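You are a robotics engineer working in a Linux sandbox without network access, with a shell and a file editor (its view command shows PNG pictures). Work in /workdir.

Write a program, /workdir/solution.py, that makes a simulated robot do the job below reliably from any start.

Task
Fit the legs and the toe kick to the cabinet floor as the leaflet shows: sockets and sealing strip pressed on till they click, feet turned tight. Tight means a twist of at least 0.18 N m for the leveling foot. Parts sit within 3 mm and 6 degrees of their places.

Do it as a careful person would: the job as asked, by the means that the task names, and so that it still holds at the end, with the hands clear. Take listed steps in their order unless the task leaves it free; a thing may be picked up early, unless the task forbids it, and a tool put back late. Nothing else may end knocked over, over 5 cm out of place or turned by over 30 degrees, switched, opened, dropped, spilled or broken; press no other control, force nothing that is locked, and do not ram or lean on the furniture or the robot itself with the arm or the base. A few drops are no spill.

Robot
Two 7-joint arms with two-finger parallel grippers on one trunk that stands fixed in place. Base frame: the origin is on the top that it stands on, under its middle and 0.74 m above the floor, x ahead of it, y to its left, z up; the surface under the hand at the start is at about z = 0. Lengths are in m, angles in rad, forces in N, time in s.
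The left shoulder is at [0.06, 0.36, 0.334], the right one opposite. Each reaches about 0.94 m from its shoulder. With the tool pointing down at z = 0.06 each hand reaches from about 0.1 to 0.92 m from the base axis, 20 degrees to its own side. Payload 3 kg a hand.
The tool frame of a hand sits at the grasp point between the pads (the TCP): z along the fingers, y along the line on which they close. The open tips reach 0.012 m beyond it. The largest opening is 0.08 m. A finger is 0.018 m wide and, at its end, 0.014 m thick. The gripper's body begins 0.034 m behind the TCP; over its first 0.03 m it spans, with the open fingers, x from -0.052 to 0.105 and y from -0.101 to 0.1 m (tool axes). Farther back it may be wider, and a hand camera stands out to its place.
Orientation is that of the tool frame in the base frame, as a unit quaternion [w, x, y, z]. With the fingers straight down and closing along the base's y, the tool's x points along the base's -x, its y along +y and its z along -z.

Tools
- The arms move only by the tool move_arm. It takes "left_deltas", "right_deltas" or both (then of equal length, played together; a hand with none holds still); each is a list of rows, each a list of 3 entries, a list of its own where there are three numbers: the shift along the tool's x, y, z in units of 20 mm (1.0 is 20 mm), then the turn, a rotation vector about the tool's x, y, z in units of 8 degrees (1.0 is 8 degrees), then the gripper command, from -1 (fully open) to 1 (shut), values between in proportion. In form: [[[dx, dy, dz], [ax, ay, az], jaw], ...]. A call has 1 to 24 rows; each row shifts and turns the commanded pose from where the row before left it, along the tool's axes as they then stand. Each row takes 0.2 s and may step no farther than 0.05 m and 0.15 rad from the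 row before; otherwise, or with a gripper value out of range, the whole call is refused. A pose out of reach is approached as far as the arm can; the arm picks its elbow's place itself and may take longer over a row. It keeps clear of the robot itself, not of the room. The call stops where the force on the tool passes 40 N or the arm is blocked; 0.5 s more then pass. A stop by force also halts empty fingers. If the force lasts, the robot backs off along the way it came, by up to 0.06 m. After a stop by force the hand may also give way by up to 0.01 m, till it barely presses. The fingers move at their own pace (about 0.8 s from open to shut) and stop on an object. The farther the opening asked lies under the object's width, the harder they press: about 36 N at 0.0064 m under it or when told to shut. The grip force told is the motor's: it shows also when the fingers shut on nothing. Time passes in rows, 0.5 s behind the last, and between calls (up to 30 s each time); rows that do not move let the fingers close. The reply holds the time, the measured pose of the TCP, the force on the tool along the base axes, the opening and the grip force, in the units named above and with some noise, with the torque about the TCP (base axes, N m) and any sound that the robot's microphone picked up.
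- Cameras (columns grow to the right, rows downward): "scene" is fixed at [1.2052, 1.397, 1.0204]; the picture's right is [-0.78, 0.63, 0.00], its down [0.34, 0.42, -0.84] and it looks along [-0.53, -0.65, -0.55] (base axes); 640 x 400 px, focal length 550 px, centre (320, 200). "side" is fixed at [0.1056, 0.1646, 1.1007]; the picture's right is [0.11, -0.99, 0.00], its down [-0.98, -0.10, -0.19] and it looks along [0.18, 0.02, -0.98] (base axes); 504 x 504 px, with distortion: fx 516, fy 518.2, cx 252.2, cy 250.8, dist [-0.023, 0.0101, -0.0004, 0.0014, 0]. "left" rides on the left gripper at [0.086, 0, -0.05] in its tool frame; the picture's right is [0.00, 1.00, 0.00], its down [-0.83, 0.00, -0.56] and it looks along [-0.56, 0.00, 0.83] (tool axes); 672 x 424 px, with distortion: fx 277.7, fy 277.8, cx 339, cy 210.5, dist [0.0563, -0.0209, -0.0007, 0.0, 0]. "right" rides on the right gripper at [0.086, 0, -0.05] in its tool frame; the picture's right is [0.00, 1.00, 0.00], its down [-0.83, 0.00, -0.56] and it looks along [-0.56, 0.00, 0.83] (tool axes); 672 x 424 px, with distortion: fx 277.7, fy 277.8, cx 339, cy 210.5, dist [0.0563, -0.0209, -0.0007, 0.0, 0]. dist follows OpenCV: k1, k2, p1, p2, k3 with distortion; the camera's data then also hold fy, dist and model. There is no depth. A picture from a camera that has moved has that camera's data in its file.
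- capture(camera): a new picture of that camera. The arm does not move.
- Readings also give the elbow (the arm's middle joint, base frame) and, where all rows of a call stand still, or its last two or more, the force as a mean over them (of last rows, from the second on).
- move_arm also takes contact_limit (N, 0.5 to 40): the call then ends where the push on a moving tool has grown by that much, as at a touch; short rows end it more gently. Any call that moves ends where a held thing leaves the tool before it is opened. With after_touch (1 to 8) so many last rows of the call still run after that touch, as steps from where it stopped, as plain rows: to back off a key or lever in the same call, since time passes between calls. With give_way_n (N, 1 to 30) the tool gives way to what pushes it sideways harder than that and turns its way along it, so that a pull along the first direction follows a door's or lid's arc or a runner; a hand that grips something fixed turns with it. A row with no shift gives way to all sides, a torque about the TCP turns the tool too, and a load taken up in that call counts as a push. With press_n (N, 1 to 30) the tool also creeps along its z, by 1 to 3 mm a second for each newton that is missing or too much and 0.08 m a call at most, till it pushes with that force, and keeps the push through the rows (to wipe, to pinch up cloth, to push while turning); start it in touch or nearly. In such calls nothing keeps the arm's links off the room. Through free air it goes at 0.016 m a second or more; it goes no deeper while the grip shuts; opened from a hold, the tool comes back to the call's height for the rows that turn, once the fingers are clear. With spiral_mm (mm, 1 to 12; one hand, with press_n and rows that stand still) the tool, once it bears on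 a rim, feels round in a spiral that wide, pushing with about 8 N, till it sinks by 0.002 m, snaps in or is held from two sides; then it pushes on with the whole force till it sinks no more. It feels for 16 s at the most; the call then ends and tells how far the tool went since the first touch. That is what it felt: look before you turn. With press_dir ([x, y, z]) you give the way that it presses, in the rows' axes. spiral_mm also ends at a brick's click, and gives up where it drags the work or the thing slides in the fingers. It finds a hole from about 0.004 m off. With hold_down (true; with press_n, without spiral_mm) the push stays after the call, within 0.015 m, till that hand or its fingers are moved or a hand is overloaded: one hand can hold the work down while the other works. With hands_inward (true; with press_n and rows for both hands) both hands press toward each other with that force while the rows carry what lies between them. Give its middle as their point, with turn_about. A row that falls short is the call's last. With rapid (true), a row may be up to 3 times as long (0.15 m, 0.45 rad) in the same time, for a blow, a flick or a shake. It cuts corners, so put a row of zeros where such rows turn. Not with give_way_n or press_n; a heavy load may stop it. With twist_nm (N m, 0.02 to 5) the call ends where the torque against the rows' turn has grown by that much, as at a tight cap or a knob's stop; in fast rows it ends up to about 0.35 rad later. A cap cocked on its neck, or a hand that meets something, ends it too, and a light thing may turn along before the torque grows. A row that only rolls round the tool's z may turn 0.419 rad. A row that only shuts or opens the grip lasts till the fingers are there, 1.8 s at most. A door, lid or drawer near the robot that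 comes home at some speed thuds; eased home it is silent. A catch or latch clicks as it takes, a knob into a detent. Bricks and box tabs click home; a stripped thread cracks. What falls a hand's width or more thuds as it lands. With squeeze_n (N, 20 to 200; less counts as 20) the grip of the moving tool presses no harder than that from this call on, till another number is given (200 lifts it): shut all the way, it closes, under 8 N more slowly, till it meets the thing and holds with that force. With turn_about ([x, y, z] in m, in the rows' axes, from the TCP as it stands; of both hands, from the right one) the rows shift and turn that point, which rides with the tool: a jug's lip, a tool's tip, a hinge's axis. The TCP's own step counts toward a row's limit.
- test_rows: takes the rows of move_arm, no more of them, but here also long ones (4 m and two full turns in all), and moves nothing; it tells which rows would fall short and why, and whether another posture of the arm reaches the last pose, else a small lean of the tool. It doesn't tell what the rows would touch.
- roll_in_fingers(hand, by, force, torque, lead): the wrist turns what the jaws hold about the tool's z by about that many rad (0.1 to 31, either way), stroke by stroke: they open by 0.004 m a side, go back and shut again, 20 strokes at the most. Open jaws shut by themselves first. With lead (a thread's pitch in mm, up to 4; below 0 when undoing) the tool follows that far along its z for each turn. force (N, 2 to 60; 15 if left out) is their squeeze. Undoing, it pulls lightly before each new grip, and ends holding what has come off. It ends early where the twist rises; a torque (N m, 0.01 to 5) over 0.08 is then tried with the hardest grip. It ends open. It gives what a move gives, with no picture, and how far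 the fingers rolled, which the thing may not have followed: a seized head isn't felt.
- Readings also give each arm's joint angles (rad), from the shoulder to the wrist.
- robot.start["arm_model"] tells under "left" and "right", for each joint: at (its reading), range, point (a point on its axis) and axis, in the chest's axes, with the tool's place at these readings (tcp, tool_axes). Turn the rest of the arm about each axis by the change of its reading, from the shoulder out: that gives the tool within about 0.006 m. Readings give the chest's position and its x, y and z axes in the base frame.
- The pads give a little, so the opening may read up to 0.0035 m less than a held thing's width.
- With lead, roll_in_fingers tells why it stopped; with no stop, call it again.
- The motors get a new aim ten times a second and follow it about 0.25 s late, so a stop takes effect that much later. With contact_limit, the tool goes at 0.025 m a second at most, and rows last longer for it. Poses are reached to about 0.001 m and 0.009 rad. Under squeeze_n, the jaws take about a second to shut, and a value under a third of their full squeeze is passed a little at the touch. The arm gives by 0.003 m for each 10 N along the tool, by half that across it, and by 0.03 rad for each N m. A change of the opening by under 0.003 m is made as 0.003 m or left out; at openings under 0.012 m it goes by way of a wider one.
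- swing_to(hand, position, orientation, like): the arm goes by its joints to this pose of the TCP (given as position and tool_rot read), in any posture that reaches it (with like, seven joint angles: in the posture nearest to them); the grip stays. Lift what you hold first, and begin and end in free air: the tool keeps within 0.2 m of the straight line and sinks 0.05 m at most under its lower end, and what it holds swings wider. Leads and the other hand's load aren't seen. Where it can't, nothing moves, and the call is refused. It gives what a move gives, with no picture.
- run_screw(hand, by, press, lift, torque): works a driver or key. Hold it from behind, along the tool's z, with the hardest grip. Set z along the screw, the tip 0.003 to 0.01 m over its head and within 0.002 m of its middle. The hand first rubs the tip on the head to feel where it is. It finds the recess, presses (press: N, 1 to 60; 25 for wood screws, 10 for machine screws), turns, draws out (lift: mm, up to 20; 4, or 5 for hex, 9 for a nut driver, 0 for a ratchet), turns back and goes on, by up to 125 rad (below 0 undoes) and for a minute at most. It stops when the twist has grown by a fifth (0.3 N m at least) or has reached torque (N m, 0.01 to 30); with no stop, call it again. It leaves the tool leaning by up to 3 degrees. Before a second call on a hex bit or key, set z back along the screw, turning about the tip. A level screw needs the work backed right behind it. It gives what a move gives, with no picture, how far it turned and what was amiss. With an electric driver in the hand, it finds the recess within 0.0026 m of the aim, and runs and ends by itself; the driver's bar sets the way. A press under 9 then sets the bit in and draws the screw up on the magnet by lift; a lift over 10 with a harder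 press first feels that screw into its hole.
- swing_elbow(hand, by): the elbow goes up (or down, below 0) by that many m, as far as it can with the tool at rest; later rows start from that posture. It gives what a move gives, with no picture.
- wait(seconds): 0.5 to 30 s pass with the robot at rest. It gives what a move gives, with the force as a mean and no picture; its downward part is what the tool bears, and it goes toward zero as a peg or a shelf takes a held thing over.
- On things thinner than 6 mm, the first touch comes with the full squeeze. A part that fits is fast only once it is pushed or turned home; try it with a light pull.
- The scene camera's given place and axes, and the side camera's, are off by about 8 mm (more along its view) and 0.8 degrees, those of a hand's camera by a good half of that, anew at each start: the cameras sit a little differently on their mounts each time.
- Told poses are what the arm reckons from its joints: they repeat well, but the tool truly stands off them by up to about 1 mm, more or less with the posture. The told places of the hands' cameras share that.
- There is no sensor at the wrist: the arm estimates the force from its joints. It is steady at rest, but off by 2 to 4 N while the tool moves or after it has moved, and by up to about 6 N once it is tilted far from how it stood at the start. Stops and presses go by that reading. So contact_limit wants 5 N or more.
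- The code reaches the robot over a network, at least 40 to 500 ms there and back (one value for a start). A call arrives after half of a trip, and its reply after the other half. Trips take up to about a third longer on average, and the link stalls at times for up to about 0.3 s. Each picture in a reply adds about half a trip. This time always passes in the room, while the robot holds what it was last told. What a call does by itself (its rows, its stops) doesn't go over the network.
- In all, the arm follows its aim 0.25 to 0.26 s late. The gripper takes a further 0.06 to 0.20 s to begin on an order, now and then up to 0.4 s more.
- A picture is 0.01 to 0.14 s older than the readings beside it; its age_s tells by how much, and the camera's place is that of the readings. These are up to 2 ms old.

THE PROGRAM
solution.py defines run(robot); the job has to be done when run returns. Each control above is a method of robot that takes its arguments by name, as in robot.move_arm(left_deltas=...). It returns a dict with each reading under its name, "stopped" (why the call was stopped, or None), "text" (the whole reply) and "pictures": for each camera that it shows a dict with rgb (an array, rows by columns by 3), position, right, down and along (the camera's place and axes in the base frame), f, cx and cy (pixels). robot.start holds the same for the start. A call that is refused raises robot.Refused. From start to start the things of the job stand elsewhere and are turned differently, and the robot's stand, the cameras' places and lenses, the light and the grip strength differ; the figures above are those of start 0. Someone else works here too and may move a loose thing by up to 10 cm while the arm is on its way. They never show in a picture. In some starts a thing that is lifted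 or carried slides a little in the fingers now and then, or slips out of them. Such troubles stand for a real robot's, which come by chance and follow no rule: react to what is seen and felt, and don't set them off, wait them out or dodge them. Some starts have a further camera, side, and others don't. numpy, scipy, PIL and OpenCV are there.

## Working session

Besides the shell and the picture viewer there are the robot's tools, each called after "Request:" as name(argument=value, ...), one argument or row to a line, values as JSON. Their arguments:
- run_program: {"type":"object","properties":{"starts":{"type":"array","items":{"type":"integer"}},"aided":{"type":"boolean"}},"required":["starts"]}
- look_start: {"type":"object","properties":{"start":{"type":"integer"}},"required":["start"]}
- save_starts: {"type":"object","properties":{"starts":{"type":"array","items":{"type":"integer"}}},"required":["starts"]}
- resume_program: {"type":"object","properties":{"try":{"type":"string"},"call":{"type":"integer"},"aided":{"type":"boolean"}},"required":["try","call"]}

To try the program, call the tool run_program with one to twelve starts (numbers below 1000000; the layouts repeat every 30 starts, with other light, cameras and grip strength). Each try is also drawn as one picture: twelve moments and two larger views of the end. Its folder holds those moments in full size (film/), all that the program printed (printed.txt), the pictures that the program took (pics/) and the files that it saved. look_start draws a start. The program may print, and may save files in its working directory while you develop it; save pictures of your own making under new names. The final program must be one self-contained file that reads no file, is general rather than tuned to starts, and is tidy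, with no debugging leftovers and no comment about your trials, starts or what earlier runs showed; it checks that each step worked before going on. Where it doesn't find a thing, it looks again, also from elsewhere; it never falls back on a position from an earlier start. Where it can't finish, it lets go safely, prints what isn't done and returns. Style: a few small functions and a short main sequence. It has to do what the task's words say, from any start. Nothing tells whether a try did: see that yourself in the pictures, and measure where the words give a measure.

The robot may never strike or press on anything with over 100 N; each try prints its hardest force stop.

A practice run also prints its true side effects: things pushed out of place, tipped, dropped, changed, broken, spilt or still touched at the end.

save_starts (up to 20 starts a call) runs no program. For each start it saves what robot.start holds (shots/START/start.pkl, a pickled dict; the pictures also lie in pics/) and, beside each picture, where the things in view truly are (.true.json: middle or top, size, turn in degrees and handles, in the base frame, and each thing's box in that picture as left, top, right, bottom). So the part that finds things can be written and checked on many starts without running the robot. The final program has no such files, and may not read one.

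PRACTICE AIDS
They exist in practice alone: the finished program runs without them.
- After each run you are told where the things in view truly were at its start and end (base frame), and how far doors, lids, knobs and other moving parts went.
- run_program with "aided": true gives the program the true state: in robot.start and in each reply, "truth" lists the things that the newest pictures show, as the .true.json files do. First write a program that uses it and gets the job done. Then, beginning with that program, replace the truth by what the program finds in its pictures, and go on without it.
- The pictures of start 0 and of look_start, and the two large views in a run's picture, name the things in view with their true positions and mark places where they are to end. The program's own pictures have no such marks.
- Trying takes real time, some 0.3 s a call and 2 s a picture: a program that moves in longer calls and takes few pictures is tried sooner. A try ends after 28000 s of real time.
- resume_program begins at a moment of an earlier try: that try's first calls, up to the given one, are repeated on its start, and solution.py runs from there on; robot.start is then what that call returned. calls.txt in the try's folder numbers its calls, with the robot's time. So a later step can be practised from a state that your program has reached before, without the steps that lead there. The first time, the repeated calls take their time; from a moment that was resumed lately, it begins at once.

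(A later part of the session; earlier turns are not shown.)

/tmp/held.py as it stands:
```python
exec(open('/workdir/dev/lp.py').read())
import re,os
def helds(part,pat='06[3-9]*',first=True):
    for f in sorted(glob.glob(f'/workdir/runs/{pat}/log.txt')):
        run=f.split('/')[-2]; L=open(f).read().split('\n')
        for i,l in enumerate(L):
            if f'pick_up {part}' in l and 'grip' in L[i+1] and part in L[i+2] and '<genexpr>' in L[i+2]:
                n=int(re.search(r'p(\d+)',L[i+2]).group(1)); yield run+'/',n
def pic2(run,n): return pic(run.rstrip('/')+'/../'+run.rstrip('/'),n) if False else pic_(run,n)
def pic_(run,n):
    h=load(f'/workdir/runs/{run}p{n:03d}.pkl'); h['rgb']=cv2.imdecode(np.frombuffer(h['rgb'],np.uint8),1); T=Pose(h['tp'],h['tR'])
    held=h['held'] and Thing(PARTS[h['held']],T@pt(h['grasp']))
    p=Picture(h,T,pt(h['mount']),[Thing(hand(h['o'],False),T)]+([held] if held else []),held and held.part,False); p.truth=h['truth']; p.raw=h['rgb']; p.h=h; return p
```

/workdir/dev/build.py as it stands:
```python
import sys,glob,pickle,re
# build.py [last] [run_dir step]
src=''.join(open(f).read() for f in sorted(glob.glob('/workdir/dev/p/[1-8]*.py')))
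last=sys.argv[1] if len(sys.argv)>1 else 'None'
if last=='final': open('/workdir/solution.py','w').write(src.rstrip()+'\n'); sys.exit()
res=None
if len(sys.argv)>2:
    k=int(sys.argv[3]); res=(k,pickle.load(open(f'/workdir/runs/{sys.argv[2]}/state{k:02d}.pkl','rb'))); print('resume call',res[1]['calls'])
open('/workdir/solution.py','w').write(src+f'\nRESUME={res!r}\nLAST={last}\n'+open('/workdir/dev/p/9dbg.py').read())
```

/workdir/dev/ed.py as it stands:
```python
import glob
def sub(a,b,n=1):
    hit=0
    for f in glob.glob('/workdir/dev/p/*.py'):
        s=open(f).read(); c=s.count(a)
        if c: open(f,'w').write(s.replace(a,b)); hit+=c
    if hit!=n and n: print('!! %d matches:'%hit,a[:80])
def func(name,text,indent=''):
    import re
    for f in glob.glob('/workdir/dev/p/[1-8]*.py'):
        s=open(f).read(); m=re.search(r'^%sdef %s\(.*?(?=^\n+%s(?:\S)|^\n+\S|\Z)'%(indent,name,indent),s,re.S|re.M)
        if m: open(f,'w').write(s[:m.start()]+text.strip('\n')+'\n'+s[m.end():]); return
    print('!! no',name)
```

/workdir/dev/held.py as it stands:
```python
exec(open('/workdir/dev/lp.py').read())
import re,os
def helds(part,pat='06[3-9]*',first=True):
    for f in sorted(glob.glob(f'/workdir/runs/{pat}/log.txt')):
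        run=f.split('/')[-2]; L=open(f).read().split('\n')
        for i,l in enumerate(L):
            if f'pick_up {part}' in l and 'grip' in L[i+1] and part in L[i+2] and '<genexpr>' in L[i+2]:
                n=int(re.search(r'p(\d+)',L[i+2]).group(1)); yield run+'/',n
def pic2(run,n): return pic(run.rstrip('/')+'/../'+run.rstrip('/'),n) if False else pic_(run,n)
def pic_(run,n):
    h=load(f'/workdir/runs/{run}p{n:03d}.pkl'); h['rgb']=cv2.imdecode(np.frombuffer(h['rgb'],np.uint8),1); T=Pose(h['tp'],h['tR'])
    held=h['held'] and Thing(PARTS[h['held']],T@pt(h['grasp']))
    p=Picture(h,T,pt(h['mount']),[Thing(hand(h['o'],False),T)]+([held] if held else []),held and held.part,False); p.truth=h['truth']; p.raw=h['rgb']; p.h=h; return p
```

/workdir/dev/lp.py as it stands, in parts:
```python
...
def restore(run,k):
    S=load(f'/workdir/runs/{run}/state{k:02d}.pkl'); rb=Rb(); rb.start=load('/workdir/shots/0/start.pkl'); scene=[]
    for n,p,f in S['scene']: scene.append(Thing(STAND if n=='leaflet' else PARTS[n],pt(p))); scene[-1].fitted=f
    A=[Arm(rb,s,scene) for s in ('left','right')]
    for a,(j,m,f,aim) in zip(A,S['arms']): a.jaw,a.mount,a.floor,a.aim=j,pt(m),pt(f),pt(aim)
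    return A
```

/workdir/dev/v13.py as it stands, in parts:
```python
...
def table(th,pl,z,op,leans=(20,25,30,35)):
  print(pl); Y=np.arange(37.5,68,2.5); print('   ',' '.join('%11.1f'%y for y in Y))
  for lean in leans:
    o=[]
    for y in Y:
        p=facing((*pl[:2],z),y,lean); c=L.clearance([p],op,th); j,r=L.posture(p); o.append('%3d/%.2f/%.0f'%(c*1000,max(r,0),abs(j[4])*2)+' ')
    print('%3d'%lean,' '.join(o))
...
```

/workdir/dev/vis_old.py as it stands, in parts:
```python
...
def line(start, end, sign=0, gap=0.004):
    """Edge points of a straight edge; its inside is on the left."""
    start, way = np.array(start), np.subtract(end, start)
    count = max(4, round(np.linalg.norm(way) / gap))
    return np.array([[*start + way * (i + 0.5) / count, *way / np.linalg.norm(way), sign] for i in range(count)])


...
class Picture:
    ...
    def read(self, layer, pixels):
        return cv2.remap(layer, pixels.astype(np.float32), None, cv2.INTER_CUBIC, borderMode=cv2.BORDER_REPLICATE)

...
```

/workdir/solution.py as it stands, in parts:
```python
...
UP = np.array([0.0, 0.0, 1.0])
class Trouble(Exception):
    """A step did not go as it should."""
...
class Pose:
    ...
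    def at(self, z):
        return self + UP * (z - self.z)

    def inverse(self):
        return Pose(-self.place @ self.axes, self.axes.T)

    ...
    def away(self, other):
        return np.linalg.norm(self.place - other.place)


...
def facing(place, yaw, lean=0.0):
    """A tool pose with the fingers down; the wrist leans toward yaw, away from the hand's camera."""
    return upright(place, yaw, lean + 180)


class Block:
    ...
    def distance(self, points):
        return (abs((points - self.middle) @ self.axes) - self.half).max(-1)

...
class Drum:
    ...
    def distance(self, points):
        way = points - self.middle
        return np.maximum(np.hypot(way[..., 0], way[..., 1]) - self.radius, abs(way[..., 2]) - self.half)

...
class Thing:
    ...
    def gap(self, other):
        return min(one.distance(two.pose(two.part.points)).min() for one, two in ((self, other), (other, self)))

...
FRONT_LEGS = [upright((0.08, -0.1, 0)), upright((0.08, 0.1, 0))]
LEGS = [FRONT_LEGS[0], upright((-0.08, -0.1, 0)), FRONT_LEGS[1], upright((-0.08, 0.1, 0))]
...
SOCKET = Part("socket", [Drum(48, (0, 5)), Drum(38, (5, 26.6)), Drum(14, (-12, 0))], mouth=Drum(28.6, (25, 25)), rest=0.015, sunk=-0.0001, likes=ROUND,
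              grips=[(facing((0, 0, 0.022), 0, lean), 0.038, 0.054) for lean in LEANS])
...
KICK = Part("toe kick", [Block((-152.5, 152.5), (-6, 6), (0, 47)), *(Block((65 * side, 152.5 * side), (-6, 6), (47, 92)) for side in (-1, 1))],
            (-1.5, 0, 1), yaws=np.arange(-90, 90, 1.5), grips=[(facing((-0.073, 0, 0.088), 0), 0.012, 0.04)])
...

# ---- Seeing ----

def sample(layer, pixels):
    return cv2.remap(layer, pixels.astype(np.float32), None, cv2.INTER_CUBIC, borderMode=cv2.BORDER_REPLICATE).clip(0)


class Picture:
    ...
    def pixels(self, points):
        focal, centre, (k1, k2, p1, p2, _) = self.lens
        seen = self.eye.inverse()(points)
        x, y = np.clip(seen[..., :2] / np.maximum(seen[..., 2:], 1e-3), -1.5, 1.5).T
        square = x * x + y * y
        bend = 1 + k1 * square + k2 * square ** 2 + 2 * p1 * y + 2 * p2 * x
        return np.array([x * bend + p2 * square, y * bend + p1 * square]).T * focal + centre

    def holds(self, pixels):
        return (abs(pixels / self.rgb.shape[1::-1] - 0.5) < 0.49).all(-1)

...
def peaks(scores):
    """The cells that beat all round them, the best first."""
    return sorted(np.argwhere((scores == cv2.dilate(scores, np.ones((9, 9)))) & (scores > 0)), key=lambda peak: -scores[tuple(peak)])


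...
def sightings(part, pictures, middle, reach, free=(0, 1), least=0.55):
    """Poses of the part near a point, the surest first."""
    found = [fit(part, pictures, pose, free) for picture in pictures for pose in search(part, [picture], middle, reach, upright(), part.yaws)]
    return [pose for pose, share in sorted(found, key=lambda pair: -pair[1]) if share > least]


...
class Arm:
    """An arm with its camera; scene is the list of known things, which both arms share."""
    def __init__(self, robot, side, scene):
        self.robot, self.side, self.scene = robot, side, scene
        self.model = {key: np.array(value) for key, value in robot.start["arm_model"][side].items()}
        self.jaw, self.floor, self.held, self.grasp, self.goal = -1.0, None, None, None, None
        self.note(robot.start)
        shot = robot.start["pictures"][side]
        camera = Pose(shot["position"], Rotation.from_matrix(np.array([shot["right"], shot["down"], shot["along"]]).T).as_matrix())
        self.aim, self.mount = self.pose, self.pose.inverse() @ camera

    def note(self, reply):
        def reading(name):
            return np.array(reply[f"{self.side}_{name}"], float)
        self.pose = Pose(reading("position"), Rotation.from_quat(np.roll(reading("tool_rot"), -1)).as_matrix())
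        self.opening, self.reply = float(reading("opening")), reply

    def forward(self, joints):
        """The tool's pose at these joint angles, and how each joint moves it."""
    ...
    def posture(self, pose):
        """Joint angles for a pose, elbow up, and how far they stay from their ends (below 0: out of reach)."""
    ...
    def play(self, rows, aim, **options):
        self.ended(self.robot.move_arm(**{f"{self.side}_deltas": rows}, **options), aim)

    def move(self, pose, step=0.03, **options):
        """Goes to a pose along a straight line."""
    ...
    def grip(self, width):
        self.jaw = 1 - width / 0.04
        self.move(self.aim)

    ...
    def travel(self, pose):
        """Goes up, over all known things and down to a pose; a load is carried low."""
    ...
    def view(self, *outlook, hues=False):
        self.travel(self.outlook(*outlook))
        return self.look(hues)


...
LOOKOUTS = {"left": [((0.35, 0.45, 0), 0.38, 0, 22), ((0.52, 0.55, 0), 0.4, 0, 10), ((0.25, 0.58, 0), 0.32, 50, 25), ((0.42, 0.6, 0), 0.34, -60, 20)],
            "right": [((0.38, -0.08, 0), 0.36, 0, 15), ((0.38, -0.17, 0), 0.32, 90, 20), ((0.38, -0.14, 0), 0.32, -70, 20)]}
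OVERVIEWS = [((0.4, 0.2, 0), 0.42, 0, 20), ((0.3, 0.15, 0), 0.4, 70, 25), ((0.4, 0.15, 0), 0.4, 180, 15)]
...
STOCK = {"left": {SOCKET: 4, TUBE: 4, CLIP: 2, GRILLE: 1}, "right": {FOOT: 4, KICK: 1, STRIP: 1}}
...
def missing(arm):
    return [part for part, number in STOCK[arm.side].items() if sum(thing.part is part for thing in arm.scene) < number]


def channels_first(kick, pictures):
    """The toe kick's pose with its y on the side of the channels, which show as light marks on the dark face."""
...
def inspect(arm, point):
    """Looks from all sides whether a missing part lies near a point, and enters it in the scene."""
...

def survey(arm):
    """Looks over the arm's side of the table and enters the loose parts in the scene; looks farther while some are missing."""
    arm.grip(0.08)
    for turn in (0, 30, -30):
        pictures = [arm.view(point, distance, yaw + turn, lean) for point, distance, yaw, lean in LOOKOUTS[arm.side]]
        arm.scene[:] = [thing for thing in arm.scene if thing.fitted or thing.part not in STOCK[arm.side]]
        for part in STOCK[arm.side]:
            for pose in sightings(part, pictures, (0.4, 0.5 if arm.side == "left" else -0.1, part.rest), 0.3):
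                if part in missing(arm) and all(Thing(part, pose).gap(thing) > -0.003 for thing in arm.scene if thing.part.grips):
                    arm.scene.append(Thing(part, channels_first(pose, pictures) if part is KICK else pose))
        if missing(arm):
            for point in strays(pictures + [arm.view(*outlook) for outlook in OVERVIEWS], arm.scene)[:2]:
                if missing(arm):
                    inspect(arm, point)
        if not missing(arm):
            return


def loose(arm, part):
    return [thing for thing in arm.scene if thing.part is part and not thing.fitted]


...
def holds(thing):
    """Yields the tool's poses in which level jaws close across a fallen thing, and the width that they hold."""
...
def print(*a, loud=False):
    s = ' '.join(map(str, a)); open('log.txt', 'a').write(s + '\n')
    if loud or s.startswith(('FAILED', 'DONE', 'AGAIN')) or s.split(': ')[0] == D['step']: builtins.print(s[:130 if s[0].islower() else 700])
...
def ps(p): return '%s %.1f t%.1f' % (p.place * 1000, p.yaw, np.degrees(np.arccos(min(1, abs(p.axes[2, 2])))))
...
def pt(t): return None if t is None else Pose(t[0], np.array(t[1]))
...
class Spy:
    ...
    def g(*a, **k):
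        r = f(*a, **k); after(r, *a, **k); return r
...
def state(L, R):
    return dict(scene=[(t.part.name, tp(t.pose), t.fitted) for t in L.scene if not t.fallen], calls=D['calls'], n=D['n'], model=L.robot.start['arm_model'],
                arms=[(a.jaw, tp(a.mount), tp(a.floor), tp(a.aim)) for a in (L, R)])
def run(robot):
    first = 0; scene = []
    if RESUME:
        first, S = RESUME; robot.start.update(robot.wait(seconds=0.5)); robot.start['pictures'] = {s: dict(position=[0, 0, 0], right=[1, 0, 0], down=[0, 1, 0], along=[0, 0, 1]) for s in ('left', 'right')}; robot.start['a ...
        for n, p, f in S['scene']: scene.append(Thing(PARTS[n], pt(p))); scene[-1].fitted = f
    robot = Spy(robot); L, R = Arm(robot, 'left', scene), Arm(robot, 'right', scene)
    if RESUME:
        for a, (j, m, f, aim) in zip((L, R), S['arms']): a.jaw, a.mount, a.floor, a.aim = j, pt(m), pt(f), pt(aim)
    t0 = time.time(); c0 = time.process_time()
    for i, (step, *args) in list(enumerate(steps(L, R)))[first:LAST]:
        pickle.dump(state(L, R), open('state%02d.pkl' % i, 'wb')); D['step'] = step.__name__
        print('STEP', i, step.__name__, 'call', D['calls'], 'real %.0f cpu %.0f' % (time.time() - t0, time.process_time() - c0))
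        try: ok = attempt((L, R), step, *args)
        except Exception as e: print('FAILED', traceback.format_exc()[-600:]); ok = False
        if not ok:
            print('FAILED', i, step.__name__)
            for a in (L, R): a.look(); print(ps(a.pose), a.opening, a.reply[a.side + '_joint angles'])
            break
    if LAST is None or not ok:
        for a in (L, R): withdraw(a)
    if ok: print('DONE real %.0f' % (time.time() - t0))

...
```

View /tmp/m.png

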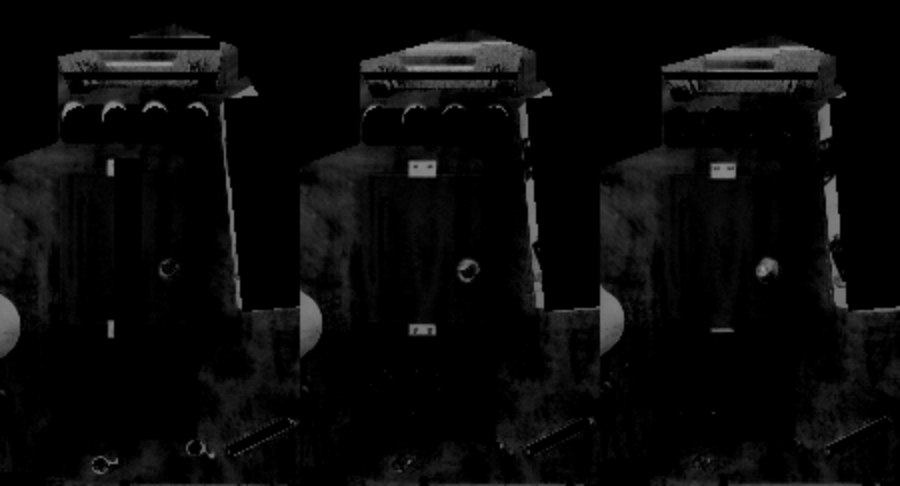

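```bash
cd /workdir/runs; for f in 06[0-5]*/log.txt 068*/log.txt; do awk -v f=$f '/^STEP/{s=$2" "$3} /held thing left/ && /#/{print f, s, substr($0,1,60)}' $f; done; sed -n 84,100p 067_start35/calls.txt | tr '\n' ';'; echo; sed -n 100,125p 067_start4/calls.txt | tr '\n' ';'
```

```text
063_start11/log.txt 26 fit_kick     #685 move_arm ['stopped in row 4 (right hand): the held 
063_start2/log.txt 26 fit_kick     #665 move_arm ['heard: thud', 'stopped in row 6 (right h
063_start8/log.txt 26 fit_kick     #687 move_arm ['stopped in row 4 (right hand): the held 
064_start2/log.txt 26 t     #669 move_arm ['heard: thud', 'stopped in row 1 (right h
065_start12/log.txt 2 fit_socket     #60 swing_to ['heard: thud', 'stopped (left hand): the h
065_start12/log.txt 3 fit_socket     #196 move_arm ['stopped in row 2 (left hand): the held t
065_start17/log.txt 5 fit_socket     #138 move_arm ['stopped in row 4 (left hand): the held t
065_start17/log.txt 6 fit_tube     #183 move_arm ['stopped in row 3 (left hand): the held t
065_start17/log.txt 7 fit_tube     #272 move_arm ['stopped in row 4 (left hand): the held t
065_start35/log.txt 10 fit_clip     #268 move_arm ['stopped in row 4 (left hand): the held t
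065_start38/log.txt 3 fit_socket     #93 move_arm ['stopped in row 4 (left hand): the held th
065_start38/log.txt 4 fit_socket     #146 swing_to ['heard: thud', 'stopped (left hand): the 
068_start41/log.txt 2 fit_socket     #61 swing_to ['stopped (left hand): the held thing left 
84 212.8 s move_arm;85 213.5 s move_arm;86 214.3 s move_arm;87 215.1 s move_arm;88 215.8 s move_arm;89 216.6 s move_arm;90 217.4 s move_arm;91 218.1 s move_arm;92 218.9 s move_arm;93 219.9 s move_arm;94 221.4 s move_arm;95 233.6 s move_arm;96 234.9 s move_arm;97 242.1 s swing_to;98 243.1 s move_arm;99 243.1 s capture;100 244.0 s move_arm;
100 262.3 s swing_to;101 262.6 s capture;102 265.2 s swing_to;103 265.4 s capture;104 296.1 s swing_to;105 296.3 s capture;106 298.7 s swing_to;107 299.0 s capture;108 305.0 s swing_to;109 305.2 s capture;110 306.4 s move_arm;111 312.9 s swing_to;112 313.2 s capture;113 315.4 s move_arm;114 322.8 s swing_to;115 324.4 s move_arm;116 324.6 s capture;117 326.9 s move_arm;118 330.5 s swing_to;119 332.0 s move_arm;120 332.2 s capture;121 334.4 s swing_to;122 334.6 s capture;123 336.9 s swing_to;124 337.1 s capture;125 340.7 s swing_to;
```

```bash
cd /workdir/runs; for d in 065_start* 067_start* 068* 069*; do echo $d $(grep -h "^DONE" $d/printed.txt) $(stat -c %y $d/solution.py | cut -c12-19) $(stat -c %y $d/film.png | cut -c12-19) $(tail -1 $d/calls.txt) $(grep "^STEP" $d/log.txt 2>/dev/null| tail -1); done; uptime
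```

```text
065_start12 12:04:42 00:00:00 288 729.8 s swing_to STEP 3 fit_socket call 158 real 934 cpu 171
065_start14 DONE real 2547 12:05:06 00:00:00 783 1449.6 s swing_to STEP 31 centre_kick call 763 real 2508 cpu 211
065_start15 12:05:34 00:00:00 117 218.6 s swing_to STEP 2 fit_socket call 48 real 382 cpu 60
065_start16 DONE real 2563 12:05:35 00:00:00 784 1510.6 s swing_to STEP 31 centre_kick call 764 real 2521 cpu 212
065_start17 12:05:03 00:00:00 549 1777.0 s swing_to STEP 9 fit_tube call 370 real 2037 cpu 560
065_start18 DONE real 2468 12:05:37 00:00:00 800 1390.6 s swing_to STEP 31 centre_kick call 780 real 2433 cpu 224
065_start32 DONE real 2707 12:04:43 00:00:00 809 1511.1 s swing_to STEP 31 centre_kick call 789 real 2672 cpu 237
065_start35 DONE real 2559 12:04:40 00:00:00 824 1376.8 s swing_to STEP 31 centre_kick call 790 real 2500 cpu 238
065_start38 12:04:43 00:00:00 376 1480.4 s swing_to STEP 5 fit_socket call 197 real 1372 cpu 291
065_start41 12:05:30 00:00:00 250 402.0 s swing_to STEP 6 fit_tube call 154 real 723 cpu 106
065_start44 DONE real 2797 12:05:08 00:00:00 787 1640.3 s swing_to STEP 31 centre_kick call 767 real 2743 cpu 215
065_start47 DONE real 2326 12:05:08 00:00:00 777 1291.6 s swing_to STEP 31 centre_kick call 757 real 2292 cpu 213
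067_start15 14:12:01 00:00:00 217 410.1 s move_arm
067_start35 14:12:00 00:00:00 122 289.8 s swing_to
067_start4 14:12:05 00:00:00 1232 3473.7 s swing_to
067_start41 14:12:02 00:00:00 124 254.9 s swing_to
068_start41 DONE real 1439 15:41:37 00:00:00 384 960.8 s move_arm STEP 3 fit_socket call 227 real 821 cpu 205
069_start41 16:08:04 00:00:00 71 145.0 s swing_to
 16:13:15 up 11:43,  0 users,  load average: 0.01, 0.08, 0.14
```

```bash
cd /workdir/dev; python3 - <<'E'
from ed import *
sub('''self.opening, self.reply = float(reading("opening")), reply''','''self.opening, self.joints, self.reply = float(reading("opening")), reading("joint angles"), reply''')
func('route','''
    def shifted(self, joints, place):
        """The nearest joint angles that bring the tool, turned as it is, to a place."""
        for _ in range(5):
            pose, rates = self.forward(joints)
            joints = joints + np.linalg.lstsq(rates, np.r_[place - pose.place, 0, 0, 0], rcond=0.02)[0]
        return joints

    def route(self, start, end):
        """Joint angles to swing through between two poses; a load is kept near the straight line."""
        first, last = self.shifted(self.joints, start.place), self.posture(end)[0]
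        if not self.held:
            return np.linspace(first, last, 2 + (abs(last - first)[0] > 1.8))
        count = 2 + int(max(start.away(end) / 0.18, abs(last - first)[:5].max()))
        return list(map(self.shifted, np.linspace(first, last, count), np.linspace(start.place, end.place, count)))
''','    ')
func('strays','''
def greyness(pictures, known):
    """How far each point of the GROUND stands out as grey in all the pictures that show it; known things do not count."""
    views = [(picture, picture.pixels(GROUND)) for picture in pictures]
    greys = np.sort([np.where(picture.holds(pixels), sample(picture.hues, pixels) @ (-1, 0, 1), np.inf) for picture, pixels in views], axis=0)
    counts = np.isfinite(greys[1]) & (np.min([thing.distance(GROUND) for thing in known], 0) > 0.004)
    return np.where(counts, greys[0] - np.median(greys[0, counts]), 0).clip(0)


def strays(before, now):
    """Places where the greyness has grown, the likeliest first."""
    growth = np.max(np.split((now - cv2.dilate(before, np.ones((3, 3)))).clip(0), 3), 0)
    return [GROUND[i, j] + UP * 0.015 for i, j in peaks(cv2.GaussianBlur(growth ** 2, (0, 0), 2.5))]
''')
sub('''# ---- Seeing ----
''','''# ---- Seeing ----

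GROUND = np.vstack([np.dstack(np.meshgrid(np.arange(0.05, 0.7, 0.004), np.arange(-0.3, 0.67, 0.004), [z])) for z in (0.01, 0.025, 0.04)])

''')
func('survey','''
def survey(arm):
    """Looks over the arm's side of the table, from other angles after a miss, and enters the loose parts in the scene."""
    arm.grip(0.08)
    turn = (0, 30, -30)[arm.misses % 3]
    pictures = [arm.view(point, distance, yaw + turn, lean) for point, distance, yaw, lean in LOOKOUTS[arm.side]]
    arm.scene[:] = [thing for thing in arm.scene if thing.fitted or thing.part not in STOCK[arm.side]]
    for part in STOCK[arm.side]:
        for pose in sightings(part, pictures, (0.4, 0.5 if arm.side == "left" else -0.1, part.rest), 0.3):
            if part in missing(arm) and all(Thing(part, pose).gap(thing) > -0.003 for thing in arm.scene if thing.part.grips):
                arm.scene.append(Thing(part, channels_first(pose, pictures) if part is KICK else pose))
    if missing(arm) or arm.table is None:
        grey = greyness(pictures + [arm.view(*outlook) for outlook in OVERVIEWS], arm.scene)
        arm.table = grey if arm.table is None else arm.table
        for point in strays(arm.table, grey)[:1 + arm.misses % 3]:
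            if missing(arm):
                inspect(arm, point)
    arm.misses += bool(missing(arm))
''')
sub('''        self.note(robot.start)
''','''        self.table, self.misses = None, 0
        self.note(robot.start)
''')
sub("return dict(scene=","return dict(table=[None if a.table is None else cv2.imencode('.png', np.uint8(a.table.clip(0, 255)))[1].tobytes() for a in (L, R)], scene=")
sub("a.jaw, a.mount, a.floor, a.aim = j, pt(m), pt(f), pt(aim)\n","a.jaw, a.mount, a.floor, a.aim = j, pt(m), pt(f), pt(aim)\n        for a, t in zip((L, R), S.get('table', ())): a.table = t and cv2.imdecode(np.frombuffer(t, np.uint8), 0).astype(float)\n")
E
cat > exp1.py <<'E'

import os, random
_steps = steps
START = int(os.getcwd().split('start')[-1]); RND = random.Random(START + SEED); T0 = time.time()
class Enough(BaseException): pass
def fall(arm, way):
    rows = [[(way @ arm.aim.axes / 0.02).tolist(), [0, 0, 0], -1] for i in range(3)]
    print('DROP', arm.held.part.name, ps(arm.pose @ arm.grasp), way * 1000, 'real %.0f' % (time.time() - T0)); DROPS[arm.held.part.name] -= 1
    arm.jaw = -1
    with contextlib.suppress(Trouble): arm.play(rows, None); arm.move(arm.aim + UP * 0.03)
    arm.grip(0); raise Trouble('dropped')
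_offer = offer
def offer(arm, goal, aside, target=None):
    if DROPS.get(arm.held.part.name, 0) > 0:
        end = goal @ arm.grasp.inverse() + aside
        if RND.random() < LIFT: fall(arm, UP * 0.008)
        f = RND.uniform(0.1, 0.9); a = arm.aim; _sw = arm.swing; log = []
        def sw(pose, joints):
            way = (pose.place - arm.aim.place) * (1, 1, 0); n = np.linalg.norm(way)
            if np.linalg.norm((pose.place - a.place)[:2]) > f * np.linalg.norm((end.place - a.place)[:2]) and n > 0.05:
                arm.move(arm.aim + way * RND.uniform(0, 0.6)); fall(arm, way / n * RND.uniform(0.01, 0.03))
            _sw(pose, joints)
        arm.swing = sw
        try: arm.travel(end)
        finally: del arm.swing
        fall(arm, UP * 0)
    return _offer(arm, goal, aside, target)
_look = Arm.look
def look_(arm, *a):
    if time.time() - T0 > LIMIT: raise Enough()
    return _look(arm, *a)
Arm.look = look_
_run = run
def run(robot):
    try: _run(robot)
    except Enough: print('FAILED time is up')
KIND = KINDS[START]; DROPS = {KIND: 2}
def steps(L, R):
    a, b = FRONT_LEGS; S = [(size_up, R), (size_up, L)]
    if KIND == 'socket': return S + [(fit_socket, L, g) for g in LEGS[:2]]
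    S += [(fit_socket, L, a), (fit_tube, L, a)]
    if KIND == 'clip': S += [(fit_clip, L, a)]
    if KIND == 'foot': S += [(set_foot, R, a)]
    return S
E
python3 build.py 9; cat >> ../solution.py <<'E'
SEED=0; LIMIT=1300; LIFT=0.1
KINDS={1:'socket',3:'socket',5:'socket',6:'socket',7:'socket',9:'socket',10:'tube',13:'tube',14:'tube',16:'clip',18:'clip',19:'foot'}
E
cat exp1.py >> ../solution.py
cat > /tmp/r3.py <<'E'
exec(open('/workdir/dev/held.py').read())
L,R=restore('068_start41/',2)
P=[pic_('068_start41/',n) for n in range(23,30)]
t=time.time(); g=greyness(P,L.scene); print(time.time()-t,g.shape,g.dtype)
P2=[pic_('068_start41/',n) for n in range(78,85)]
print(np.array(strays(g,greyness(P2,L.scene))[:4])*1000, strays(g,g))
th=sorted(loose(L,SOCKET),key=lambda t:-t.pose.place[0])[0]; L.held=th; L.grasp=SOCKET.grips[0][0].inverse()
for j0 in ([-1.92,-0.55,1.841,2.618,1.023,0.627,1.527],[2.138,-0.344,-2.231,2.667,-0.817,0.372,-3.138]):
  L.joints=np.array(j0); a=L.forward(L.joints)[0]
  for j in L.route(a.at(0.1),facing((0.45,0.116,0.1),37)): print(np.round(j,2),ps(L.forward(j)[0]))
E
python3 /tmp/r3.py; python3 -c "compile(open('/workdir/solution.py').read(),'s','exec')"
```

```text
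0.3483438491821289 (729, 163) float64
[[ 422.   92.   25.]
 [ 626. -124.   25.]
 [ 546.  -12.   25.]
 [ 290.  616.   25.]] []
[-1.92 -0.55  1.84  2.62  1.02  0.63  1.53] [455.33 460.69 100.  ] 142.5 t0.2
[-0.75  0.12  0.81  2.88  0.27 -0.08  1.58] [453.52 345.81 100.05] 104.5 t15.3
[-0.25  0.12  0.58  2.77  0.28  0.13  1.29] [451.78 230.9  100.  ] 72.3 t10.5
[0.56 0.2  0.   2.53 0.   0.41 1.21] [450. 116. 100.] 37.0 t0.0
[ 1.93 -0.24 -1.97  2.7  -0.58  0.42 -3.31] [454.99 330.05 100.  ] 142.2 t0.9
[ 1.24  0.16 -0.85  2.75 -0.06  0.17 -1.09] [452.5  223.03 100.  ] -89.6 t10.1
[0.56 0.2  0.   2.53 0.   0.41 1.21] [450. 116. 100.] 37.0 t0.0
```

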